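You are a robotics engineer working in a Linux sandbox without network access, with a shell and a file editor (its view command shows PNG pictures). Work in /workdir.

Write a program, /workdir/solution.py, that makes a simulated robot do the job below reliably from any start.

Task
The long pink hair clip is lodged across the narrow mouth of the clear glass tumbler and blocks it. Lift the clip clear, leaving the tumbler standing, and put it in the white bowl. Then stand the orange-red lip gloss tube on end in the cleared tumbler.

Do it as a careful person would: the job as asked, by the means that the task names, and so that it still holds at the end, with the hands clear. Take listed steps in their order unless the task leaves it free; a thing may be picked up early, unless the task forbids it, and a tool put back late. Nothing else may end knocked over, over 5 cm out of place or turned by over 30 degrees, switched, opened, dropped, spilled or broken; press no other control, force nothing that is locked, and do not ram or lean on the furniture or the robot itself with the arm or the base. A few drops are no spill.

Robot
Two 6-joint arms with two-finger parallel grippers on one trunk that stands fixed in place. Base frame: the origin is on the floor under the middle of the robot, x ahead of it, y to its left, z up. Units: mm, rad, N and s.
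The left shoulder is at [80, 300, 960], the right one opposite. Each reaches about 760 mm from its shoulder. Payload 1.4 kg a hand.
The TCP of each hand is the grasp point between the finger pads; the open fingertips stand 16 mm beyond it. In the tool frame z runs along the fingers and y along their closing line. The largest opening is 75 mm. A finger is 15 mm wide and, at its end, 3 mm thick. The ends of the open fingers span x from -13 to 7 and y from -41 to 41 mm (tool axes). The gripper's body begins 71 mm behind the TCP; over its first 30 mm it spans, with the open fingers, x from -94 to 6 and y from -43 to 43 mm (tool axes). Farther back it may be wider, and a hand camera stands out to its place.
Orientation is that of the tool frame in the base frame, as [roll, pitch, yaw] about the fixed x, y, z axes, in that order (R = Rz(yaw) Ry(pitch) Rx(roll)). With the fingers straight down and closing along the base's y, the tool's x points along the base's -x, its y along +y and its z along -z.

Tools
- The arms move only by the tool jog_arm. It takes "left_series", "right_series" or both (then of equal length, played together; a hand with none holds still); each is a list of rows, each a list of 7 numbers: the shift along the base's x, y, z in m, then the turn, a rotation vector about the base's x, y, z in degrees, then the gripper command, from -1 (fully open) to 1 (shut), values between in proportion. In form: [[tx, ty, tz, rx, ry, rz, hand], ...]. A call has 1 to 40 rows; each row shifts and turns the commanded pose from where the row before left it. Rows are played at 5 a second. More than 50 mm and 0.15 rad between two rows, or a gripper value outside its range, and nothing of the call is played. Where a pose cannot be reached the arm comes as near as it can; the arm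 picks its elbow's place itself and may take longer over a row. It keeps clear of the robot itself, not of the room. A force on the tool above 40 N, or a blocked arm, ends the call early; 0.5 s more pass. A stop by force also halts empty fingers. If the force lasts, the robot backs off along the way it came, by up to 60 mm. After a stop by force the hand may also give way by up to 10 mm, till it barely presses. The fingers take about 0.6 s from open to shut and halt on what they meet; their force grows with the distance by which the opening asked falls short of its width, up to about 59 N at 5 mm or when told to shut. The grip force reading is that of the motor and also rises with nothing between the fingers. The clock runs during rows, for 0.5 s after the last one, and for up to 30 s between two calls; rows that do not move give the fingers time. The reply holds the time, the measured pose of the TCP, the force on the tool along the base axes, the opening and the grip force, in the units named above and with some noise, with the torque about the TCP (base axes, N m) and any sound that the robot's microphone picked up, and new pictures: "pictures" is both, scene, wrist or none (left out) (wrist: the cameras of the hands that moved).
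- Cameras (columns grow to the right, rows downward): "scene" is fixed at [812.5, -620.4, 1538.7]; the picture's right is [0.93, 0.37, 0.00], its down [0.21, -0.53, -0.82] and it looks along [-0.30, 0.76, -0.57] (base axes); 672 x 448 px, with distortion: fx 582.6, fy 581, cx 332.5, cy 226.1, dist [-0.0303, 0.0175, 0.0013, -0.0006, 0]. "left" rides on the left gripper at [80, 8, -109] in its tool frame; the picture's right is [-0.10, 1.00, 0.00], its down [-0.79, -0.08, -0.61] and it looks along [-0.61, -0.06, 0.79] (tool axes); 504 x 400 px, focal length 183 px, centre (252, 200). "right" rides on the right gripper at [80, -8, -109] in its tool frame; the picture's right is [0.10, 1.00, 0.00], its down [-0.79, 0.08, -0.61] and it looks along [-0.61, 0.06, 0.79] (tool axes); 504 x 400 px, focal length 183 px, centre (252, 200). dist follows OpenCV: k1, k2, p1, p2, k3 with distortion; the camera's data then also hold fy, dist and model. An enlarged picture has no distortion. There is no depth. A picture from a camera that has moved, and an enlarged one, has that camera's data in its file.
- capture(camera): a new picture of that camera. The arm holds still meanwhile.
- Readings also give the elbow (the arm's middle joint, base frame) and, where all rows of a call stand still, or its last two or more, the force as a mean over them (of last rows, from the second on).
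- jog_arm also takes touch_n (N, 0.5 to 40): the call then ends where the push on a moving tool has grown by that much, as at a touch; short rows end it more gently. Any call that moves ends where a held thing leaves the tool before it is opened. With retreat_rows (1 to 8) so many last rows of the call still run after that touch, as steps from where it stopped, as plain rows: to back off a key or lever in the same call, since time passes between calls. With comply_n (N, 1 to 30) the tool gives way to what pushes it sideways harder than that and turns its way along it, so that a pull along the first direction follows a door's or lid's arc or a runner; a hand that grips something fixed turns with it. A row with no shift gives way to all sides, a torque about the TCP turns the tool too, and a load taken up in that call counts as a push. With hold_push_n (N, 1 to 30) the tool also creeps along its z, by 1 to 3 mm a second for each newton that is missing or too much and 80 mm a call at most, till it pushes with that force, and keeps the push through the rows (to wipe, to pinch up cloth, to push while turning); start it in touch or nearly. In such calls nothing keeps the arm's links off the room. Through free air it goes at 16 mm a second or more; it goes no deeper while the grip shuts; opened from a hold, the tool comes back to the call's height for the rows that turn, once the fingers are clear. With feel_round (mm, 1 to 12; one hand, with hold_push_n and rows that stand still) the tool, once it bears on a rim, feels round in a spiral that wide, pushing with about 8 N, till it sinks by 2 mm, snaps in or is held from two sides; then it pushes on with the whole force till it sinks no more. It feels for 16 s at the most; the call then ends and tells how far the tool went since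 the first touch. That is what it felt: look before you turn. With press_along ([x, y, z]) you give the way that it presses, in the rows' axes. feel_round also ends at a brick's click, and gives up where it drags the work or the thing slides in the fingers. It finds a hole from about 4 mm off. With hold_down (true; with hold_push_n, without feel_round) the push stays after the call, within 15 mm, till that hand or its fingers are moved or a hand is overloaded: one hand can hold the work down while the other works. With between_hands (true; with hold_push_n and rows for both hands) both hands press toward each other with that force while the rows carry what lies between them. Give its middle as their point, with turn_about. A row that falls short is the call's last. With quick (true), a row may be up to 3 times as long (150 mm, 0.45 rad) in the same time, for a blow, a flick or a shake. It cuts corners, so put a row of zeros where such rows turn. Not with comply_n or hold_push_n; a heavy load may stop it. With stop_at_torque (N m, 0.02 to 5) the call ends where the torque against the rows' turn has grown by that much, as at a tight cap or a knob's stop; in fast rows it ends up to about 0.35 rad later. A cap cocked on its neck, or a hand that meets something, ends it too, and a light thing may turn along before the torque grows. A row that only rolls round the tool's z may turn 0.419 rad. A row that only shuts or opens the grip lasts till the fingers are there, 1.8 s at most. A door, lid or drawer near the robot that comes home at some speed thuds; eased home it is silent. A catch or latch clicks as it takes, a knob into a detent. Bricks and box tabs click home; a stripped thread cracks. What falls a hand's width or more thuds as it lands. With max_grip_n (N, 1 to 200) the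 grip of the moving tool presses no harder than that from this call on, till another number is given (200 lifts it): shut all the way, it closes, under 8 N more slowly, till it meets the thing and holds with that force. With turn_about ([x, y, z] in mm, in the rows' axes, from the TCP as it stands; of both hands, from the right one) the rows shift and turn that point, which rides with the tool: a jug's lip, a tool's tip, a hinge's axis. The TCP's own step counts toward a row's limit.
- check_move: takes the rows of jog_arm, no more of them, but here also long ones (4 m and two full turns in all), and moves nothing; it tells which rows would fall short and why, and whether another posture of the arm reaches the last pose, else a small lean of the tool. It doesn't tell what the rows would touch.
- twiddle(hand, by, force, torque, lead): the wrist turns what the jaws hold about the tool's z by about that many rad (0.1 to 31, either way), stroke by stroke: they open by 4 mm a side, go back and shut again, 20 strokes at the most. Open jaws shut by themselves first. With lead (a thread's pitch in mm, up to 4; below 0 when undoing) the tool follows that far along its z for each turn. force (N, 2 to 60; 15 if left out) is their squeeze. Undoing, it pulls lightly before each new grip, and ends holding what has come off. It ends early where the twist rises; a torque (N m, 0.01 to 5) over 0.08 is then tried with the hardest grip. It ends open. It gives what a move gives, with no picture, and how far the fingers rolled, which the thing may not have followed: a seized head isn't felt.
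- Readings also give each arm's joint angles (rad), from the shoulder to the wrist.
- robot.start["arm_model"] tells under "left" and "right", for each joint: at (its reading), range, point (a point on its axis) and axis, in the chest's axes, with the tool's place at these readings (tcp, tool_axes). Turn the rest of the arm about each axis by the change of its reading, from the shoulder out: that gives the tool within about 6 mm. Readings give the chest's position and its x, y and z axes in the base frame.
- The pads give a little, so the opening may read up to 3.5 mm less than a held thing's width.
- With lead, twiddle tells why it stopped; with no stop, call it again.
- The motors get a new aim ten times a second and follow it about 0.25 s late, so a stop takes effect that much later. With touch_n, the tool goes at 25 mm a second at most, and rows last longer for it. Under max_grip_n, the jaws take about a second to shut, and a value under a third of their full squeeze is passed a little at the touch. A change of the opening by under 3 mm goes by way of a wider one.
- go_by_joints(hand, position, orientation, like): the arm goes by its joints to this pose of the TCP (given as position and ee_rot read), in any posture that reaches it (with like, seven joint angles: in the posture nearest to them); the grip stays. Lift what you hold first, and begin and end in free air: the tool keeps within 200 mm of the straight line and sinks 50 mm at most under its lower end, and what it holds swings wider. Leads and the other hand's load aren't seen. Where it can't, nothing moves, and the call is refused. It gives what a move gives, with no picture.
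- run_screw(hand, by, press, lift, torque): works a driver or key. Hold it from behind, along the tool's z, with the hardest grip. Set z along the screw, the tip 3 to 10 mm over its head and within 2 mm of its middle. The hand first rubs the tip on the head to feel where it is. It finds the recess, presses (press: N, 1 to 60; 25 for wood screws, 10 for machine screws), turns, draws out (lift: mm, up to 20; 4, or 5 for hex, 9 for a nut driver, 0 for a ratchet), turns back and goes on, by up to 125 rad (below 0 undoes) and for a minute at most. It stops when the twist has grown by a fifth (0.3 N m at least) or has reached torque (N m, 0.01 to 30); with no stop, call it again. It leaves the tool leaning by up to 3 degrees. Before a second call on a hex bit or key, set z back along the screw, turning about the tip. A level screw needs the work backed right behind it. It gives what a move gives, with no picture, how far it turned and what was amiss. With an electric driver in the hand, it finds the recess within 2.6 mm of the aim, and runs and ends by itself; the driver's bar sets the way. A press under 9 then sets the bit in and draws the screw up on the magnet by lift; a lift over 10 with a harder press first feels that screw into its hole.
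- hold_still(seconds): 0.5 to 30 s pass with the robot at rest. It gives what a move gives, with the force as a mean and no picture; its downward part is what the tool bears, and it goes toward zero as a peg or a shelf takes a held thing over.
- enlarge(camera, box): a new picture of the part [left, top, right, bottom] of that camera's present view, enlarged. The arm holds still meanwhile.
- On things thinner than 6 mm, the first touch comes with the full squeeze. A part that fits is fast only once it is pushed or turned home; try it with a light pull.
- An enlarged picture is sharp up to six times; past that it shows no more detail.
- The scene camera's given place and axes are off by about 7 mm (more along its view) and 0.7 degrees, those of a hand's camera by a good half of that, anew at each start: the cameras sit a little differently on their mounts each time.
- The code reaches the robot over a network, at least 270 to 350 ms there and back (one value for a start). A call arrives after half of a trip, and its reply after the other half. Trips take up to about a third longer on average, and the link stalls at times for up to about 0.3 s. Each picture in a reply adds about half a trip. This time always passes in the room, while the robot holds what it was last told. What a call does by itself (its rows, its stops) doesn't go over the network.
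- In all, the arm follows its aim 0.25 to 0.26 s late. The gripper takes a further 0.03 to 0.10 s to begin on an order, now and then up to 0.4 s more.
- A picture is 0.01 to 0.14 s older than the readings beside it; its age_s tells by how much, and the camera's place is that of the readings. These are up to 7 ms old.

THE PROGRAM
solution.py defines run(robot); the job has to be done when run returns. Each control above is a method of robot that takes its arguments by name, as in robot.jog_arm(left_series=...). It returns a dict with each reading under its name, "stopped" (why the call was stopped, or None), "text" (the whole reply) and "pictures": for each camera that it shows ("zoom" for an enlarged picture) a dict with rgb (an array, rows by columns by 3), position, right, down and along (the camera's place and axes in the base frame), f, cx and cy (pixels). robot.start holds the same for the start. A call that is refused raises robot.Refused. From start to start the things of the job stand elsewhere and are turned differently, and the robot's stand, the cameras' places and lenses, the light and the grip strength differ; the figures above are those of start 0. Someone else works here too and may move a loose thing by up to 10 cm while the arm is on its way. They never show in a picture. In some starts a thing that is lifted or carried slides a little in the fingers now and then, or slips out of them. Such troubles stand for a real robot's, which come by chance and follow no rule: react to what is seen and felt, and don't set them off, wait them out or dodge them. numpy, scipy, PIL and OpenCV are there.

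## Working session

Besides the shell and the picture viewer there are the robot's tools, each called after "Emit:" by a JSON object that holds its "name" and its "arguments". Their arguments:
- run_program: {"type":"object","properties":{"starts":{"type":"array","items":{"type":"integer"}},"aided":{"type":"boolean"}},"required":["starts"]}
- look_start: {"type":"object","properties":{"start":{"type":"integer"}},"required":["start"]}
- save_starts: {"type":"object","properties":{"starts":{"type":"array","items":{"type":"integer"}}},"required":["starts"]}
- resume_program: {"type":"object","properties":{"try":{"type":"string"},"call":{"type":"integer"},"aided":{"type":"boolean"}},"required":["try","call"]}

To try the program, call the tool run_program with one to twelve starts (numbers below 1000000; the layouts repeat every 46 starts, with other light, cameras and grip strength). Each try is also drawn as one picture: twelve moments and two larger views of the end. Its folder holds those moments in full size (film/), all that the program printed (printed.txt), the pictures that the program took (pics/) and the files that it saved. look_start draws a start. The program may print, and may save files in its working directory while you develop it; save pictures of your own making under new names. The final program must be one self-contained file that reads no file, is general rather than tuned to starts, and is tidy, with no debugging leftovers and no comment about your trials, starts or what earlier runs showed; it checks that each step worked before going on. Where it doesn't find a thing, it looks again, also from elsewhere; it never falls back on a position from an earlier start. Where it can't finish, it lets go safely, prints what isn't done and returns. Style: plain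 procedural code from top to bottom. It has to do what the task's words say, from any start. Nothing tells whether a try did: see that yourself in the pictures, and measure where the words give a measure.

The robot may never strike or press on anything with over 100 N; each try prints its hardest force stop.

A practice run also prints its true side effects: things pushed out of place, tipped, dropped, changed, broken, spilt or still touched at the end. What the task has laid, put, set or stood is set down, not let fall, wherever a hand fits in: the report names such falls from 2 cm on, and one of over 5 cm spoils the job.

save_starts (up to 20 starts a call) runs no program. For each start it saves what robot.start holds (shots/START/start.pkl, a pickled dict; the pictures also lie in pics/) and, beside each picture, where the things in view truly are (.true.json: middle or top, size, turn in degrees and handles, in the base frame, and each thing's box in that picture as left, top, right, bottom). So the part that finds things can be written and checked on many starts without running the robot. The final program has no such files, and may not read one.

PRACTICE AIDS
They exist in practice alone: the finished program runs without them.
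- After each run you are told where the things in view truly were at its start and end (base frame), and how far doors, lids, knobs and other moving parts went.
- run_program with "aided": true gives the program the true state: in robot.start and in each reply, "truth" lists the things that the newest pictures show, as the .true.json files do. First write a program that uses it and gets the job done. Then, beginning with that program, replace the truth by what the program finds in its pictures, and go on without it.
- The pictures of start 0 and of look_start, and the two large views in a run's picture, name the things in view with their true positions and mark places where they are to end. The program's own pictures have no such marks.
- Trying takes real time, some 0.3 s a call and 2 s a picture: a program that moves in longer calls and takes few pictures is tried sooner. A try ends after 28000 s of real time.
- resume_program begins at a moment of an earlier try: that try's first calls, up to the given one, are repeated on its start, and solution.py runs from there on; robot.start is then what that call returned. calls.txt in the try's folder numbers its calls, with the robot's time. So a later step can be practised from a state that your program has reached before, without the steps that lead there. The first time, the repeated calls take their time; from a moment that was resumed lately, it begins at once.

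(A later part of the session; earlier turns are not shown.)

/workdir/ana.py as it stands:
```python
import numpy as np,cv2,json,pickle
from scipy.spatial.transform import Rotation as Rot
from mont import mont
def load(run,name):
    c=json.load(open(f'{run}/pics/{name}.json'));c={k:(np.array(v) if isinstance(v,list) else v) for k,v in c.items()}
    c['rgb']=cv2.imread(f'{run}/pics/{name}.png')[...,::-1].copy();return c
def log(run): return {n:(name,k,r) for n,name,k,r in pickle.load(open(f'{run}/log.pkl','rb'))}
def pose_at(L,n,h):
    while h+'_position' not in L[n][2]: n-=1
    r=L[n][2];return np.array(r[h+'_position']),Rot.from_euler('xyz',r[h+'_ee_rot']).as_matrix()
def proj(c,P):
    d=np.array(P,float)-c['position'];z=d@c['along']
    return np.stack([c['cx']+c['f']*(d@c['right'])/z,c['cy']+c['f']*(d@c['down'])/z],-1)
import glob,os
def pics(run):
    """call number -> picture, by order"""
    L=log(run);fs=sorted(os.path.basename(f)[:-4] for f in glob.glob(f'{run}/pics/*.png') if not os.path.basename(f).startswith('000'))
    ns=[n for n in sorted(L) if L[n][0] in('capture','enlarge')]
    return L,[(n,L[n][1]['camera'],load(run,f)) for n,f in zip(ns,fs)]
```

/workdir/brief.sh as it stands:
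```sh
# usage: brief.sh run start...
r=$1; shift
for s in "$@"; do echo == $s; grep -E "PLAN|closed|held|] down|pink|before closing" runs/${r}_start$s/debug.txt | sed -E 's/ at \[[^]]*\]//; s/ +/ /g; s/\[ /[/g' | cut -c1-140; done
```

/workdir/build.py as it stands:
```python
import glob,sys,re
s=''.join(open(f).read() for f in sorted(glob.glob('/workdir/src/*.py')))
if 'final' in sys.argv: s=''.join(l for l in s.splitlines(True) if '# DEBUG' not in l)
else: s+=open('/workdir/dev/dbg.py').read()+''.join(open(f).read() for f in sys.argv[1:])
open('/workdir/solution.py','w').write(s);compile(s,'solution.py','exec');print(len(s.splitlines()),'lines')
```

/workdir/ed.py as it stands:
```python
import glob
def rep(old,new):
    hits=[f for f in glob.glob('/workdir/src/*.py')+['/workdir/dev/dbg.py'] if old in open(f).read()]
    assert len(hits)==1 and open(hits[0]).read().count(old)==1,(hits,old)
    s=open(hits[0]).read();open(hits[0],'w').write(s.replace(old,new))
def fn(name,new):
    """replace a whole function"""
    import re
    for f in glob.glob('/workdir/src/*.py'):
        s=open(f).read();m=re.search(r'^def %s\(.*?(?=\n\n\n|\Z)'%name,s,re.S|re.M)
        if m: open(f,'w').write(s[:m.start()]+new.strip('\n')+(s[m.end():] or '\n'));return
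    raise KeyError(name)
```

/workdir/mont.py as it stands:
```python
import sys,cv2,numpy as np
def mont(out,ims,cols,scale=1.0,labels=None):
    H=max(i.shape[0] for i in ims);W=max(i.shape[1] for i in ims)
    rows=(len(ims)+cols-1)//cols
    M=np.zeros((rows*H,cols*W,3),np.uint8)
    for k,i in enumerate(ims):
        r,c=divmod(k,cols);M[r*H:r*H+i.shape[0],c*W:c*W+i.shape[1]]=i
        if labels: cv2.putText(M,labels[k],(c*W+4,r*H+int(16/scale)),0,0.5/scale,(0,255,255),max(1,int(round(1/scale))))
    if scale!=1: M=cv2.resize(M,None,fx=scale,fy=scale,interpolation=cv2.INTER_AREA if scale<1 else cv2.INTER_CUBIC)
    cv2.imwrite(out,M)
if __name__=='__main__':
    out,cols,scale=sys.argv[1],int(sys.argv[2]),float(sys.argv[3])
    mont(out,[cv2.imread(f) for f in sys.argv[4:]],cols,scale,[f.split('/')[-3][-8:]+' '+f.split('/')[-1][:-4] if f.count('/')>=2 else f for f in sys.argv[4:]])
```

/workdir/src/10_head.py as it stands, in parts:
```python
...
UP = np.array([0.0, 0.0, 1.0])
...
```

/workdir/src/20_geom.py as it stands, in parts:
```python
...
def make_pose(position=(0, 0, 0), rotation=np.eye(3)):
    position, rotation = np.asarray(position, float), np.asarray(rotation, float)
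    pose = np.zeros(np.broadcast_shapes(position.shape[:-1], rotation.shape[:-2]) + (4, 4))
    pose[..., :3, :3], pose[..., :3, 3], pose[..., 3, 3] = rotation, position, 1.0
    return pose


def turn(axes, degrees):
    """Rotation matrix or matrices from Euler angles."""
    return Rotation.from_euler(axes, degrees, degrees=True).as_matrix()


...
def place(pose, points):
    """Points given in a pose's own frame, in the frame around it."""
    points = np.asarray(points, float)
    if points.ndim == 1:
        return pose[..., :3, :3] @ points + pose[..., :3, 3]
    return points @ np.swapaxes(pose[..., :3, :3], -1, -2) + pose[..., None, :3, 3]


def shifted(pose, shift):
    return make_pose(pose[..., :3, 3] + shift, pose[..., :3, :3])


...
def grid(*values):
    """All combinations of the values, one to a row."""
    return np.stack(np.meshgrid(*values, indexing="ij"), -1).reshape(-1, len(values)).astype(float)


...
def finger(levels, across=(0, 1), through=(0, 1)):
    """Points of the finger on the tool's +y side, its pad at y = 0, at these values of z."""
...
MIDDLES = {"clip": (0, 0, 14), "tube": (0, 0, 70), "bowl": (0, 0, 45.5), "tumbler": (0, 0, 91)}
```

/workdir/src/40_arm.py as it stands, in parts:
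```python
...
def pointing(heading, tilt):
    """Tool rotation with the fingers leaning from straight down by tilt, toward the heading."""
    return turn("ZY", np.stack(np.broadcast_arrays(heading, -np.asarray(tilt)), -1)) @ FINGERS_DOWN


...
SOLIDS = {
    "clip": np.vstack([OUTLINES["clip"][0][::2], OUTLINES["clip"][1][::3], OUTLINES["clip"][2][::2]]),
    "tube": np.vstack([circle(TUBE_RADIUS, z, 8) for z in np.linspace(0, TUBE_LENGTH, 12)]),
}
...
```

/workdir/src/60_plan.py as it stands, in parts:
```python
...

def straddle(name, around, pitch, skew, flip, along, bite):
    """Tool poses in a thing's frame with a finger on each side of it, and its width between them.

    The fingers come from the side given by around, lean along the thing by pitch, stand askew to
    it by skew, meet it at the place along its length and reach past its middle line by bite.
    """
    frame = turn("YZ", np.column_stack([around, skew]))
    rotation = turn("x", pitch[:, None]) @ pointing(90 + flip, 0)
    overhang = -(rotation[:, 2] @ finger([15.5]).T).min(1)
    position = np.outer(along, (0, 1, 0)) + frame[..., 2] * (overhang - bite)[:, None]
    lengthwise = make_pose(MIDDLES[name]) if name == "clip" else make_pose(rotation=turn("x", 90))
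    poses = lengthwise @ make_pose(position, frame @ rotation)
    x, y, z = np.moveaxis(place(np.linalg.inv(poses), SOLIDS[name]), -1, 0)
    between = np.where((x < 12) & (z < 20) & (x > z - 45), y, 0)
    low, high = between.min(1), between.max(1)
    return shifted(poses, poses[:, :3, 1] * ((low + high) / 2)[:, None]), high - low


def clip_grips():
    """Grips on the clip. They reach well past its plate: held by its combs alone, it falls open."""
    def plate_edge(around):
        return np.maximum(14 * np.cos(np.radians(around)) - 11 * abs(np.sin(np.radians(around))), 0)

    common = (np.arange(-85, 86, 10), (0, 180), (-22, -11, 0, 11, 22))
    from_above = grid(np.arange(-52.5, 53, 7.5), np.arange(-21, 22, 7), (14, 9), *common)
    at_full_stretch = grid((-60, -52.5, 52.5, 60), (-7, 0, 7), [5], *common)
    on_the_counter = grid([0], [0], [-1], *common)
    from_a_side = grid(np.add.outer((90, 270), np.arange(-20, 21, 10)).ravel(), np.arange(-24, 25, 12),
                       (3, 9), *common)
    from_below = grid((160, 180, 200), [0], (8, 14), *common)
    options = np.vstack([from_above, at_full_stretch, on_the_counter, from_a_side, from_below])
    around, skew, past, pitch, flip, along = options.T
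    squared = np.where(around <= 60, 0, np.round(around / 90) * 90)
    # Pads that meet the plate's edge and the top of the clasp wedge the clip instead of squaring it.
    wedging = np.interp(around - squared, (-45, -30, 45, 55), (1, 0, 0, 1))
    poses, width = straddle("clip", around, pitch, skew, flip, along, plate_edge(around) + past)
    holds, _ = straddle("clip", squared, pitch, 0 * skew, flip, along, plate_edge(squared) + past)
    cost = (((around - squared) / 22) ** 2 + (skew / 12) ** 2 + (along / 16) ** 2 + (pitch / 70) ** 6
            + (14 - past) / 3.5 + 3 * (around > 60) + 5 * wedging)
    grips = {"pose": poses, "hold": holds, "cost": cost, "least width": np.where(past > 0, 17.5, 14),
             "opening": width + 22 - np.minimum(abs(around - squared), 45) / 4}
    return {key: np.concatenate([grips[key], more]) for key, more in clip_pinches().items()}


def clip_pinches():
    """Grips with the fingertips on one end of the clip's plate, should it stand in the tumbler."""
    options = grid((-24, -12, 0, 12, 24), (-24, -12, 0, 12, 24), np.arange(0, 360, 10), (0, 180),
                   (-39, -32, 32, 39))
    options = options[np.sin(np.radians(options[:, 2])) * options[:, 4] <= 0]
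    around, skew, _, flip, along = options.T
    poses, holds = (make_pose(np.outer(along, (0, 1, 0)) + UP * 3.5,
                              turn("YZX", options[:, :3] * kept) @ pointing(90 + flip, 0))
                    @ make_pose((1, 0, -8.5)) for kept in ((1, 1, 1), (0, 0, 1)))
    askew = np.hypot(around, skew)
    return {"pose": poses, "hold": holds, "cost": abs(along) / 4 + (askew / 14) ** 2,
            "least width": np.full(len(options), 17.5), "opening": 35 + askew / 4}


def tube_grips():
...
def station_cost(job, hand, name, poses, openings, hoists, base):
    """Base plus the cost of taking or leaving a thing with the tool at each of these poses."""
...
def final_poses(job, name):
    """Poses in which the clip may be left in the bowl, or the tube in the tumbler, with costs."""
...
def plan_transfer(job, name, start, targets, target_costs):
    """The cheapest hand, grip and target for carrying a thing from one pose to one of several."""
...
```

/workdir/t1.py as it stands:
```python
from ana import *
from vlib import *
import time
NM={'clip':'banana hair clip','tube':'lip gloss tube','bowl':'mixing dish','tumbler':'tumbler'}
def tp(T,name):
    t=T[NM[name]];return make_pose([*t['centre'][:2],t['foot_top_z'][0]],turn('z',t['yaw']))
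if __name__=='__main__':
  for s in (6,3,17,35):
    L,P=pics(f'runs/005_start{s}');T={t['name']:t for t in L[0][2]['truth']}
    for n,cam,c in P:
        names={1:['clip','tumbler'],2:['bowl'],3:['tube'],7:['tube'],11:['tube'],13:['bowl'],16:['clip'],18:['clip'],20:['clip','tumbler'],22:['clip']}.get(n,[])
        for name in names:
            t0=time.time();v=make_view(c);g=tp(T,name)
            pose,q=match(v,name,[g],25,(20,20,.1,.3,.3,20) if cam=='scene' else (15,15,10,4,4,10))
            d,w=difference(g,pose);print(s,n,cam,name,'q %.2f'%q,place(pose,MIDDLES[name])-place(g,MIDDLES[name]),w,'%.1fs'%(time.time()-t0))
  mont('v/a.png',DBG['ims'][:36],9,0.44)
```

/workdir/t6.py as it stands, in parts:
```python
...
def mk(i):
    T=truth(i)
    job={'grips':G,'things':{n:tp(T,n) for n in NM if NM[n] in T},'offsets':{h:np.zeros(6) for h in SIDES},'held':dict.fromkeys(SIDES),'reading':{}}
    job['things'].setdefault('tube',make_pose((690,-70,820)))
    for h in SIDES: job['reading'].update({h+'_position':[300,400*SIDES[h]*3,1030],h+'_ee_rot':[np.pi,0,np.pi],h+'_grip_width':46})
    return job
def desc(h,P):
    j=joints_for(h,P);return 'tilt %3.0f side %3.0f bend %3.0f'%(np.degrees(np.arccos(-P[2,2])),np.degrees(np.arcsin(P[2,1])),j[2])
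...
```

```bash
cd /workdir && cat steps.py; sed -n '1,200p' runs/018_start14/debug.txt | grep -nE "^\[(6[0-9]|7[0-9]|10[0-9]|11[0-2]) " | cut -c1-200
```

```text
import sys,numpy as np
from ana import log
np.set_printoptions(suppress=True,linewidth=200,precision=1)
L=log('runs/%s_start%s'%tuple(sys.argv[1].split('_')));a,b=int(sys.argv[2]),int(sys.argv[3]);last=None
for n in range(a,b+1):
    name,k,r=L[n]
    if name!='jog_arm': print(n,name,k.get('camera'));continue
    h='left' if 'left_series' in k else 'right';rows=np.array(k[h+'_series']);p=np.array(r[h+'_position'])
    print(n,h,len(rows),'cmd',rows[:,:3].sum(0)*1000,rows[:,3:6].sum(0),'moved',None if last is None else p-last,'pos',p,'F',np.array(r[h+'_wrist_force']),'w',r[h+'_grip_width'],r['stopped'] or '',r.get('sound',''));last=p
43:[61 116s]    poor fit 44 clip 0.51
44:[61 116s] fit 44 left clip 0.58 at [543. 298. 875.] lean 84.8 err [-17.9   8.6  -3.4] true tilt 87 foot 832.0 dyaw -147
45:[64 122s]   in [-2.3 -0.6 -5.5]
46:[65 124s]   in [-2.7  0.9 -5.1]
47:[66 125s]   in [3.2 0.  1.4]
48:[67 126s]   in [-4.2 -0.6 -2.5]
49:[68 126s] fit 46 left clip 0.64 at [544. 300. 875.] lean 83.9 err [-17.3  10.5  -2.6] true tilt 87 foot 832.0 dyaw -152
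50:[69 129s]   in [-0.8  1.4 -2.6]
51:[70 130s]   in [-0.5  0.4 -0.7]
52:[70 130s]   in [-0.5  0.4 -0.7]
53:[70 130s]   in [-0.5  0.4 -0.7]
54:[71 130s] before closing 47 at [544. 300. 875.] lean 83.9 err [-17.3  11.5  -2.6] true tilt 87 foot 832.0 dyaw -152 off goal [-0.   0.3  0.9] [-0.  0.  0.]
55:[72 132s] closed 21.90 24.90
56:[77 140s] released 48 at [543. 299. 939.] lean 82.8 err [-19.4  15.8  57.6] true tilt 106 foot 833.0 dyaw -170
80:[100 183s]   in [14.5  2.  -2.8]
81:[101 185s]   in [-1.4 -1.8  0.2]
82:[102 185s] fit 76 left clip 0.79 at [547. 293. 878.] lean 105.5 err [-14.9   9.7  -3.1] true tilt 106 foot 833.0 dyaw 4
83:[103 187s]   in [ 1.2 -3.8  1.4]
84:[104 188s]   in [ 2.3 -3.2  1.8]
85:[105 189s]   in [ 0.8 -0.8  0.1]
86:[105 189s]   in [ 0.8 -0.8  0.1]
87:[106 189s] before closing 77 at [547. 293. 878.] lean 105.5 err [-20.9  13.7  -2.1] true tilt 91 foot 832.0 dyaw 56 off goal [-0.7 -0.5 -0.7] [-0.4  0.  -0.2]
88:[107 196s] closed 23.80 23.80
89:[110 202s]    poor fit 78 clip -0.09
90:[110 202s] held 78 -0.09 w 20.20 moved [0. 0. 0.] [0. 0. 0.] at [595. 279. 905.] lean 109.5 err [  0.2 -22.7  29.6] true tilt 91 foot 831.0 dyaw 57
91:[110 202s] release cost 1.84
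92:[112 210s] fit 80 left bowl 0.68 at [566. 147. 846.] lean 0.0 err [-17.2   5.2   2.6] true tilt 0 foot 820.0
```

```bash
cd /workdir && sed -n 1,110p src/20_geom.py && bash brief.sh 017 16 62 108 59 | cut -c1-170 | grep -v tube | head -70
```

```text
# ---------------------------------------------------------------- geometry

def make_pose(position=(0, 0, 0), rotation=np.eye(3)):
    position, rotation = np.asarray(position, float), np.asarray(rotation, float)
    pose = np.zeros(np.broadcast_shapes(position.shape[:-1], rotation.shape[:-2]) + (4, 4))
    pose[..., :3, :3], pose[..., :3, 3], pose[..., 3, 3] = rotation, position, 1.0
    return pose


def turn(axes, degrees):
    """Rotation matrix or matrices from Euler angles."""
    return Rotation.from_euler(axes, degrees, degrees=True).as_matrix()


def twist(degrees):
    """Rotation matrix or matrices from a rotation vector."""
    return Rotation.from_rotvec(degrees, degrees=True).as_matrix()


def place(pose, points):
    """Points given in a pose's own frame, in the frame around it."""
    points = np.asarray(points, float)
    if points.ndim == 1:
        return pose[..., :3, :3] @ points + pose[..., :3, 3]
    return points @ np.swapaxes(pose[..., :3, :3], -1, -2) + pose[..., None, :3, 3]


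def shifted(pose, shift):
    return make_pose(pose[..., :3, 3] + shift, pose[..., :3, :3])


def nudged(pose, change, pivot=(0, 0, 0)):
    """The pose shifted by change[:3] and turned by change[3:6] about one of its own points."""
    rotation = twist(change[3:6]) @ pose[:3, :3]
    return make_pose(place(pose, pivot) + change[:3] - rotation @ pivot, rotation)


def difference(start, end):
    """Shift (mm) and rotation vector (degrees) that lead from one pose to the other."""
    spin = Rotation.from_matrix(end[:3, :3] @ start[:3, :3].T).as_rotvec(degrees=True)
    return end[:3, 3] - start[:3, 3], spin


def length(vector):
    return np.linalg.norm(vector, axis=-1)


def lean(pose):
    """Angle between a pose's z and the vertical, in degrees."""
    return np.degrees(np.arccos(np.clip(pose[..., 2, 2], -1, 1)))


def grid(*values):
    """All combinations of the values, one to a row."""
    return np.stack(np.meshgrid(*values, indexing="ij"), -1).reshape(-1, len(values)).astype(float)


def circle(radius, height, count=32):
    angle = np.arange(count) * 2 * np.pi / count
    return np.column_stack([radius * np.cos(angle), radius * np.sin(angle), np.full(count, height)])


def arch(side, rise, opened, count=13):
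    """Middle line of one of the clip's two combs, from the hinge to the free end."""
    t = np.linspace(0, 1, count)
    line = np.column_stack([np.full(count, side), -88.8 * t, rise * np.sin(np.pi * t)])
    return line @ turn("x", -opened).T + (0, 43.7, 5.9)


def comb(line, radius=4.9):
    """Points round a comb's back and down its teeth to the plate."""
    along = np.gradient(line, axis=0)
    normal = np.cross(along / length(along)[:, None], (1, 0, 0))
    rings = [line + c[0] * np.array([1, 0, 0]) + c[1] * normal for c in circle(radius, 0, 10)]
    return np.vstack(rings + [[(line[0, 0], -38, 2), (line[0, 0], 38, 2)]])


def finger(levels, across=(0, 1), through=(0, 1)):
    """Points of the finger on the tool's +y side, its pad at y = 0, at these values of z."""
    stations = (-62, -50, -37, -20, -10, 0, 10, 15.5)
    thickness = np.interp(levels, stations, (24, 22, 17.7, 10.6, 7.5, 5, 3, 2.2))
    edge = np.interp(levels, stations, (-93, -62, -48, -35, -26, -17.5, -8.5, -3.5))
    return np.array([(7 + a * (e - 7), b * t, z) for z, t, e in zip(levels, thickness, edge)
                     for a in across for b in through])


def finger_pair(points, opening):
    """Both fingers' points in the tool frame, for one opening or for many."""
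    points = points + np.multiply.outer(opening, [[0, 0.5, 0]])
    return np.concatenate([points, points * (1, -1, 1)], -2)


# What the cameras see of each thing, as convex parts, and the middle of that.
OUTLINES = {
    "clip": [grid((-10.8, 10.8), np.linspace(-45.7, 45.7, 19), (0.3, 2.7)),
             comb(arch(-4.8, 7.4, 0.0)), comb(arch(4.8, 19.4, 10.8))],
    "tube": [np.vstack([circle(r, z) for r, z in ((12.9, TUBE_FOOT), (13.65, 110), (13.5, 113),
                                                  (12, 115.5), (8.5, 117.2), (5, TUBE_LENGTH))])],
    "bowl": [circle(BOWL_RADIUS, BOWL_HEIGHT - 0.5, 64)],
    "tumbler": [circle(TUMBLER_RADIUS, TUMBLER_HEIGHT - 1, 64)],
}
CLIP_BODY = OUTLINES["clip"][:1] + [part[first:first + 20] for part in OUTLINES["clip"][1:]
                                    for first in range(0, 120, 10)]
MIDDLES = {"clip": (0, 0, 14), "tube": (0, 0, 70), "bowl": (0, 0, 45.5), "tumbler": (0, 0, 91)}


== 16
[9 6s] PLAN clip left bowl 20.89 open 68 [13. 22. 19.] tilt 81 side 59 bend 40 | tilt 71 side 23 bend 29 [703. -33. 862.] [42. 40.]
[16 21s] PLAN clip left bowl 20.15 open 68 [13. 22. 19.] tilt 81 side 59 bend 44 | tilt 71 side 23 bend 32 [699. -35. 861.] [42. 40.]
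[27 39s] before closing 14 lean 0.0 err [-8. 0.3 -1.2] true tilt 0 foot 912.0 dyaw 5 off goal [0.8 0.5 0.6] [0.2 -0.2 0.1]
[28 43s] closed 30.30 0.10
[39 59s] pink share left 0.00 lean 0.4 err [-11.3 -12.2 31.6] true tilt 0 foot 912.0 dyaw -8
[42 62s] PLAN clip left bowl 29.40 open 46 [9. -11. 21.] tilt 65 side 53 bend 26 | tilt 48 side -48 bend 29 [691. -33. 865.] [48. -31.]
[47 85s] PLAN clip left bowl 20.30 open 43 [4. -40. 4.] tilt 80 side -22 bend 20 | tilt 59 side 0 bend 45 [685. -13. 863.] [0. -31.]
[61 109s] before closing 27 lean 0.0 err [-2.4 -7.4 -0.7] true tilt 0 foot 912.0 dyaw -0 off goal [-2. 0.2 -5.7] [-0. 1.1 -0.2]
[62 112s] closed 20.10 21.80
[67 119s] held 28 0.64 w 20.10 moved [-10.4 -9.3 4.3] [0. -16.8 19.3] lean 6.6 err [-4.6 -1.4 4.3] true tilt 6 foot 925.0 dyaw 3
[69 123s] held 29 0.60 w 20.10 moved [-0.2 -0.1 0.2] [0.3 -0.2 -0.2] lean 6.9 err [-4.6 -0.8 4.6] true tilt 6 foot 925.0 dyaw 3
[73 131s] held 31 0.62 w 20.10 moved [-1.7 -0. 13.2] [-0.7 11.1 0.4] lean 35.2 err [3.1 -8.2 -0.9] true tilt 35 foot 920.0 dyaw -0
[89 151s] down 33 lean 33.9 err [1.4 -8. -2.5] true tilt 33 foot 825.0 dyaw -1 off goal [-0. -1.6 -1.6] [-0.1 -0.1 -0.1]
[99 164s] pink share left 0.28 lean 33.9 err [-4.8 -6.9 0.5] true tilt 30 foot 824.0 dyaw -8
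[115 192s] before closing 40 lean 0.0 err [0.9 -1.5 0.8] true tilt 0 foot 820.0 off goal [-0.2 0.6 -0.3] [-0. 0.1 -0. ]
[116 194s] closed 25.50 26.80
[120 199s] held 43 0.94 w 25.50 moved [-0.3 0.3 -0.6] [0. 0. 0.] lean 0.4 err [1. -2.2 1.9] true tilt 1 foot 850.0
[123 205s] held 46 0.97 w 25.50 moved [0.2 0.5 -0.2] [0. 0. 0.] lean 1.6 err [-3. 0.3 3. ] true tilt 0 foot 882.0
[124 205s] held 47 0.90 w 25.50 moved [0. 0.1 -0.2] [-0.1 0.5 0.3] lean 1.7 err [-3.5 -0. 3.1] true tilt 0 foot 883.0
[135 220s] down 48 lean 0.9 err [-3. 1.3 2.8] true tilt 2 foot 820.0 off goal [2.1 0. 2.8] [0.2 -0.8 0.2]
[161 265s] before closing 55 lean 0.0 err [-3.6 -2.4 1.4] true tilt 0 foot 820.0 off goal [-1.6 0.3 -7.5] [0.2 0.4 0.2]
[162 268s] closed 26.30 27.90
[166 273s] held 58 0.89 w 26.30 moved [-2.2 -0.9 0.8] [0. 0. 0.] lean 0.6 err [-2.5 -3.7 4.6] true tilt 1 foot 852.0
[170 281s] held 62 0.96 w 26.30 moved [-0. -0.3 0.9] [0. 0. 0.] lean 2.5 err [1.6 2.6 0.9] true tilt 3 foot 989.0
[171 281s] held 63 0.00 w 26.30 moved [0. 0. 0.] [0. 0. 0.] lean 2.5 err [1.6 2.6 0.9] true tilt 3 foot 988.0
[175 286s] held 67 0.98 w 26.30 moved [-0.1 -0.1 0.4] [0. 0. 0.] lean 0.8 err [1.6 2.8 1.1] true tilt 1 foot 949.0
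[176 286s] held 68 0.00 w 26.30 moved [0. 0. 0.] [0. 0. 0.] lean 0.8 err [0.6 2.8 1.1] true tilt 1 foot 949.0
[192 308s] down 71 lean 0.4 err [-1. 1.2 -0.2] true tilt 1 foot 832.0 off goal [0.6 -0.5 -1.7] [-0.1 -0.3 -0.1]
[205 328s] pink share scene 0.31 lean 33.9 err [-1.9 -4. 0.5] true tilt 30 foot 824.0 dyaw -8
== 62
[9 6s] PLAN clip left bowl 18.97 open 68 [13. 22. 19.] tilt 81 side 59 bend 42 | tilt 71 side 23 bend 32 [691. -45. 862.] [42. 40.]
[16 21s] PLAN clip left bowl 19.89 open 68 [13. 22. 19.] tilt 81 side 59 bend 42 | tilt 71 side 23 bend 32 [696. -39. 861.] [42. 40.]
[27 39s] before closing 14 lean 0.0 err [-8.4 -5. -0.5] true tilt 0 foot 912.0 dyaw 5 off goal [0.7 -0.5 0.6] [-0. 0. -0.2]
[28 44s] closed 18.30 21.90
[33 51s] held 15 0.33 w 11.50 moved [0. 0. 0.] [0. 0. 0.] lean 31.5 err [-17.4 -32. -1.9] true tilt 56 foot 908.0 dyaw 6
[35 55s] held 16 0.18 w 11.50 moved [0. 0. 0.] [0. 0. 0.] lean 31.5 err [-17.6 -30.7 -2.4] true tilt 56 foot 908.0 dyaw 6
[40 62s] held 21 0.25 w 11.40 moved [0. 0. 0.] [0. 0. 0.] lean 66.9 err [-19.9 -28.6 13.3] true tilt 90 foot 920.0 dyaw 12
[51 78s] down 24 lean 67.4 err [-9.6 -28.4 10.6] true tilt 96 foot 822.0 dyaw 17 off goal [7.1 -0.9 5.1] [-0.6 -0.9 0.2]
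[60 90s] pink share left 0.35 lean 67.4 err [-9.1 -26.2 11.6] true tilt 98 foot 822.0 dyaw 20
[76 116s] before closing 31 lean 0.0 err [4.1 -7.2 1.4] true tilt 0 foot 820.0 off goal [-1.1 -0.4 -0.7] [0.1 0.1 0.2]
[77 119s] closed 25.80 27.70
[82 125s] held 34 0.92 w 25.20 moved [26.3 -1.1 11.2] [0. 0. 0.] lean 0.1 err [3. -6.1 3.6] true tilt 2 foot 825.0
[85 130s] held 37 0.85 w 25.20 moved [0.6 -0. -0.8] [0. 0. 0.] lean 1.6 err [0.5 -6.1 1.5] true tilt 4 foot 889.0
[86 130s] held 38 0.99 w 25.20 moved [-0.5 0.3 1.5] [-0.2 -2. 0.4] lean 3.4 err [3.4 -7. 1.4] true tilt 4 foot 889.0
[96 143s] down 39 lean 0.4 err [4.8 -10.3 0.9] true tilt 1 foot 820.0 off goal [0.3 -0.5 1. ] [0.1 -0.3 -0.5]
[121 184s] before closing 47 lean 0.0 err [-3.3 -5.9 0.5] true tilt 0 foot 820.0 off goal [0.3 -1.1 0.5] [0. -0.1 0.1]
[122 187s] closed 25.10 27.30
[126 192s] held 50 0.78 w 25.10 moved [-0.8 -0. 0.7] [0. 0. 0.] lean 0.3 err [-2.9 -6.4 2.4] true tilt 1 foot 854.0
[130 200s] held 54 0.97 w 25.10 moved [0. -0.1 0.8] [0. 0. 0.] lean 2.3 err [5.4 2. 0.8] true tilt 3 foot 979.0
[131 200s] held 55 0.80 w 25.10 moved [-0. -0. 0.1] [-0. -0.2 -0. ] lean 2.4 err [5.6 1.9 0.8] true tilt 3 foot 979.0
[147 221s] down 58 lean 0.5 err [1.1 -0.6 -0.7] true tilt 1 foot 832.0 off goal [0.1 -0.2 -0.1] [-0.1 -0.5 -0. ]
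[160 242s] pink share scene 0.47 lean 67.4 err [-3.6 -16.7 11.6] true tilt 98 foot 822.0 dyaw 20
== 108
[9 6s] PLAN clip left bowl 18.91 open 46 [9. -11. 21.] tilt 60 side 53 bend 33 | tilt 57 side 0 bend 26 [689. -28. 858.] [0. 22.]
[16 21s] PLAN clip left bowl 19.88 open 68 [13. 22. 19.] tilt 81 side 59 bend 45 | tilt 71 side 23 bend 35 [694. -36. 861.] [42. 40.]
[27 41s] before closing 14 lean 0.0 err [-10.7 -1.9 -1.6] true tilt 0 foot 912.0 dyaw 5 off goal [0.6 1. -0.2] [0.4 -0. 0.3]
[28 45s] closed 23.90 22.30
[33 53s] held 15 0.35 w 21.10 moved [0. 0. 0.] [0. 0. 0.] lean 0.6 err [-13.7 -9.9 -11. ] true tilt 34 foot 933.0 dyaw -6
[38 61s] held 19 0.22 w 19.80 moved [0. 0. 0.] [0. 0. 0.] lean 35.6 err [-20.1 -12. -2.4] true tilt 68 foot 929.0 dyaw -3
[42 66s] held 22 0.24 w 19.80 moved [0. 0. 0.] [0. 0. 0.] lean 36.8 err [-20.1 -11. -1.4] true tilt 69 foot 900.0 dyaw -3
[53 82s] down 25 lean 36.2 err [-19.5 -9.6 -2.2] true tilt 68 foot 824.0 dyaw -3 off goal [1.3 -0.9 1.6] [-0.4 -0.7 -0.1]
[62 93s] pink share left 0.56 lean 36.2 err [-22.5 -8. 8.8] true tilt 115 foot 819.0 dyaw 69
[79 122s] before closing 33 lean 0.0 err [-0. -1.8 0.3] true tilt 0 foot 820.0 off goal [0.6 0.5 0.5] [-0. 0.1 -0. ]
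[80 124s] closed 26.10 25.70
[85 131s] held 36 0.93 w 26.10 moved [-1.5 -0.5 -0.7] [0. 0. 0.] lean 0.4 err [-0.5 -1.9 2.6] true tilt 0 foot 859.0
[88 137s] held 39 0.89 w 26.10 moved [0.5 0.5 -1.6] [0. 0. 0.] lean 1.5 err [-4.1 -1.5 1.1] true tilt 1 foot 888.0
[89 137s] held 40 0.78 w 26.10 moved [0. 0.1 -0.4] [-0.1 1.3 0.2] lean 1.9 err [-5.2 -2.1 1.3] true tilt 1 foot 888.0
[101 152s] down 41 lean 0.9 err [-5.3 -0.4 0.5] true tilt 2 foot 820.0 off goal [1.8 0.4 0.5] [0.2 -0.9 -0. ]
[127 196s] before closing 49 lean 0.0 err [-4. -2. 0.6] true tilt 0 foot 820.0 off goal [-1.3 -0.6 -5.8] [0.1 0.5 0.1]
```

```bash
cd /workdir && cat > t14.py <<'E'
from t6 import *
options = grid(np.arange(-36,37,6), np.arange(-48,49,6), np.arange(0, 360, 5), (0, 180), (-39, -32,-25,25, 32, 39))
options = options[np.sin(np.radians(options[:, 2])) * options[:, 4] <= 0]
around, skew, _, flip, along = options.T
poses, holds = (make_pose(np.outer(along, (0, 1, 0)) + UP * 3.5,
                          turn("YZX", options[:, :3] * kept) @ pointing(90 + flip, 0))
                @ make_pose((1, 0, -8.5)) for kept in ((1, 1, 1), (0, 0, 1)))
x, y, z = np.moveaxis(place(np.linalg.inv(poses), SOLIDS['clip']), -1, 0)
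between = np.where((x < 12) & (z < 20) & (x > z - 45), y, 0)
low, high = between.min(1), between.max(1)
poses=shifted(poses, poses[:, :3, 1] * ((low + high) / 2)[:, None]);width=high-low
askew = np.hypot(around, skew)
g={"pose": poses, "hold": holds, "cost": np.where(width>62,np.inf,abs(along) / 8 + (askew / 18) ** 2),"least width": np.full(len(options), 17.5), "opening": np.minimum(width+16,75),'opt':options}
for i in map(int,sys.argv[1:]):
    job=mk(i);job['grips']={'clip':g}
    st=job['things']['clip'];p=plan_transfer(job,'clip',st,*final_poses(job,'clip'))
    if np.isfinite(p['cost']):
        q=p['pose'];print(i,p['hand'],'%.1f w%.0f'%(p['cost'],p['opening']),p['opt'],q[:3,3].round(),q[:3,1].round(2),q[:3,2].round(2),desc(p['hand'],st@q),'|',desc(p['hand'],p['target']@p['hold']))
    else: print(i,'none')
    t=station_cost(job,'left','clip',st@g['pose'],g['opening'],35,g['cost'])
    for k in np.argsort(t)[:8]: print('   ',t[k].round(1),g['cost'][k].round(1),options[k],g['opening'][k].round(),desc('left',st@g['pose'][k]))
E
python3 t14.py 13 16 32
```

```text
[62920, 49680] 1.808955192565918
13 left 14.1 w62 [ 12. -42.  85.   0. -25.] [ -6. -31.   5.] [-0.73  0.67  0.15] [ 0.63  0.74 -0.22] tilt  77 side   9 bend  40 | tilt  54 side   0 bend  38
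    10.7 9.0 [ 12. -42.  85.   0. -25.] 62.0 tilt  77 side   9 bend  40
    11.3 9.9 [ 12. -42.  85.   0. -32.] 58.0 tilt  77 side   9 bend  40
    11.4 8.7 [  6. -42.  75.   0. -25.] 61.0 tilt  71 side   4 bend  31
    11.6 10.7 [ 12. -48.  80.   0. -25.] 70.0 tilt  71 side   8 bend  42
    11.6 11.2 [ 18.  48. 270. 180.  25.] 65.0 tilt  77 side -12 bend  36
    11.7 10.4 [ 18. -42.  90.   0. -32.] 59.0 tilt  78 side  13 bend  40
    11.7 10.7 [ 12. -48.  85.   0. -25.] 64.0 tilt  76 side   8 bend  49
    11.8 11.3 [ 18. -42.  90.   0. -39.] 53.0 tilt  78 side  13 bend  39
16 left 14.9 w63 [-24.  42.  95.   0. -39.] [ 13. -38.   7.] [-0.68 -0.67 -0.3 ] [-0.64  0.74 -0.19] tilt  79 side -18 bend  26 | tilt  55 side   0 bend  41
    12.3 11.3 [-18.  42.  90.   0. -39.] 61.0 tilt  78 side -13 bend  25
    12.5 11.2 [-18.  48.  90.   0. -25.] 75.0 tilt  77 side -12 bend  29
    12.6 12.1 [-18.  48.  90.   0. -32.] 67.0 tilt  77 side -12 bend  31
    12.6 9.9 [-12.  42.  85.   0. -32.] 63.0 tilt  77 side  -9 bend  22
    12.8 9.0 [-12.  42.  90.   0. -25.] 63.0 tilt  82 side  -9 bend  28
    12.8 10.4 [-18.  42.  90.   0. -32.] 65.0 tilt  78 side -13 bend  22
    12.9 11.6 [-12.  48.  85.   0. -32.] 64.0 tilt  76 side  -8 bend  30
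    12.9 10.7 [-12.  48.  85.   0. -25.] 74.0 tilt  76 side  -8 bend  29
32 left 12.5 w61 [-24. -36. 270. 180.  39.] [12. 40.  8.] [ 0.74 -0.59  0.33] [-0.54 -0.81 -0.24] tilt  76 side  19 bend  33 | tilt  50 side   0 bend  80
    9.6 8.1 [-18. -36. 275. 180.  25.] 65.0 tilt  75 side  14 bend  28
    10.0 8.9 [-24. -36. 270. 180.  25.] 67.0 tilt  76 side  19 bend  30
    10.1 9.8 [-24. -36. 270. 180.  32.] 67.0 tilt  76 side  19 bend  32
    10.4 8.1 [-18. -36. 270. 180.  25.] 65.0 tilt  80 side  14 bend  38
    10.5 9.0 [-12. -42. 280. 180.  25.] 68.0 tilt  72 side   9 bend  37
    10.6 9.0 [-18. -36. 275. 180.  32.] 59.0 tilt  75 side  14 bend  29
    10.8 10.7 [-24. -36. 270. 180.  39.] 61.0 tilt  76 side  19 bend  33
    10.9 9.0 [-18. -36. 270. 180.  32.] 59.0 tilt  80 side  14 bend  39
```

```bash
cd /workdir && cat fits.py | head -30; python3 fits.py 3 1 017_16:14,27,28 
```

```text
import sys,cv2
from mont import mont
# usage: fits.py cols scale run:n,n,n-n ...
ims=[]
for a in sys.argv[3:]:
    r,ns=a.split(':')
    for n in ns.split(','):
        lo,hi=(n.split('-')+[n])[:2]
        for k in range(int(lo),int(hi)+1): ims.append(cv2.imread('runs/%s_start%s/fit_%03d.jpg'%(*r.split('_'),k)))
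mont('v/a.png',ims,int(sys.argv[1]),float(sys.argv[2]))
```

```bash
cd /workdir && python3 t6.py clip > /tmp/before.txt; cat > /tmp/e.py <<'E'
from ed import *
fn("straddle",'''
def centred_between_pads(name, poses):
    """Tool poses moved along the closing line till the thing is in the middle, and its width there."""
    x, y, z = np.moveaxis(place(np.linalg.inv(poses), SOLIDS[name]), -1, 0)
    between = np.where((x < 12) & (z < 20) & (x > z - 45), y, 0)
    low, high = between.min(1), between.max(1)
    return shifted(poses, poses[:, :3, 1] * ((low + high) / 2)[:, None]), high - low


def straddle(name, around, pitch, skew, flip, along, bite):
    """Tool poses in a thing's frame with a finger on each side of it, and its width between them.

    The fingers come from the side given by around, lean along the thing by pitch, stand askew to
    it by skew, meet it at the place along its length and reach past its middle line by bite.
    """
    frame = turn("YZ", np.column_stack([around, skew]))
    rotation = turn("x", pitch[:, None]) @ pointing(90 + flip, 0)
    overhang = -(rotation[:, 2] @ finger([15.5]).T).min(1)
    position = np.outer(along, (0, 1, 0)) + frame[..., 2] * (overhang - bite)[:, None]
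    lengthwise = make_pose(MIDDLES[name]) if name == "clip" else make_pose(rotation=turn("x", 90))
    return centred_between_pads(name, lengthwise @ make_pose(position, frame @ rotation))
''')
fn("clip_pinches",'''
def clip_pinches():
    """Grips with the fingertips on one end of the plate: for a clip far out, or upright in the tumbler."""
    options = grid((-24, -12, 0, 12, 24), (-48, -42, -34, -24, -12, 0, 12, 24, 34, 42, 48),
                   np.arange(0, 360, 7.5), (0, 180), (-39, -32, 32, 39))
    options = options[np.sin(np.radians(options[:, 2])) * options[:, 4] <= 0]
    around, skew, _, flip, along = options.T
    poses, holds = (make_pose(np.outer(along, (0, 1, 0)) + UP * 3.5,
                              turn("YZX", options[:, :3] * kept) @ pointing(90 + flip, 0))
                    @ make_pose((1, 0, -8.5)) for kept in ((1, 1, 1), (0, 0, 1)))
    poses, width = centred_between_pads("clip", poses)
    return {"pose": poses, "hold": holds, "cost": abs(along) / 4 + (around / 14) ** 2 + (skew / 20) ** 2,
            "least width": np.full(len(options), 17.5), "opening": width + 14}
''')
rep("ravel(), np.arange(-24, 25, 12),","ravel(), (-12, 0, 12),")
E
PYTHONPATH=. python3 /tmp/e.py && python3 t6.py clip > /tmp/after.txt; diff <(cut -d'h' -f1 /tmp/before.txt) <(cut -d'h' -f1 /tmp/after.txt)
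```

```text
1c1
< [62920, 49680] 2.220557689666748
---
> [62800, 49680] 1.6498596668243408
15c15
< 13 left 20.0 w71 [-12.  21.  21.] skew 24 tilt  81 side -59 bend  82 | tilt  71 side -23 bend  38 [-42.  40.] 
---
> 13 left 18.2 w56 [ -8. -36.   5.] skew 42 tilt  75 side   9 bend  35 | tilt  52 side   0 bend  35 [  0. -31.] 
18c18
< 16 left 20.6 w68 [13. 22. 19.] skew -24 tilt  81 side  59 bend  41 | tilt  71 side  23 bend  30 [42. 40.] 
---
> 16 left 20.1 w61 [ 13. -38.   7.] skew -42 tilt  81 side -18 bend  31 | tilt  58 side   0 bend  46 [  0. -40.] 
```

```bash
cd /workdir && python3 - <<'E'
from t6 import *
g=G['clip'];print(g['opening'].max(),(g['opening']>75).mean());p=clip_pinches();print(p['opening'].min(),p['opening'].max())
E
python3 build.py
```

```text
[62800, 49680] 2.171478033065796
99.36036424080714 0.006624203821656051
33.73258188508018 99.36036424080714
1882 lines
```

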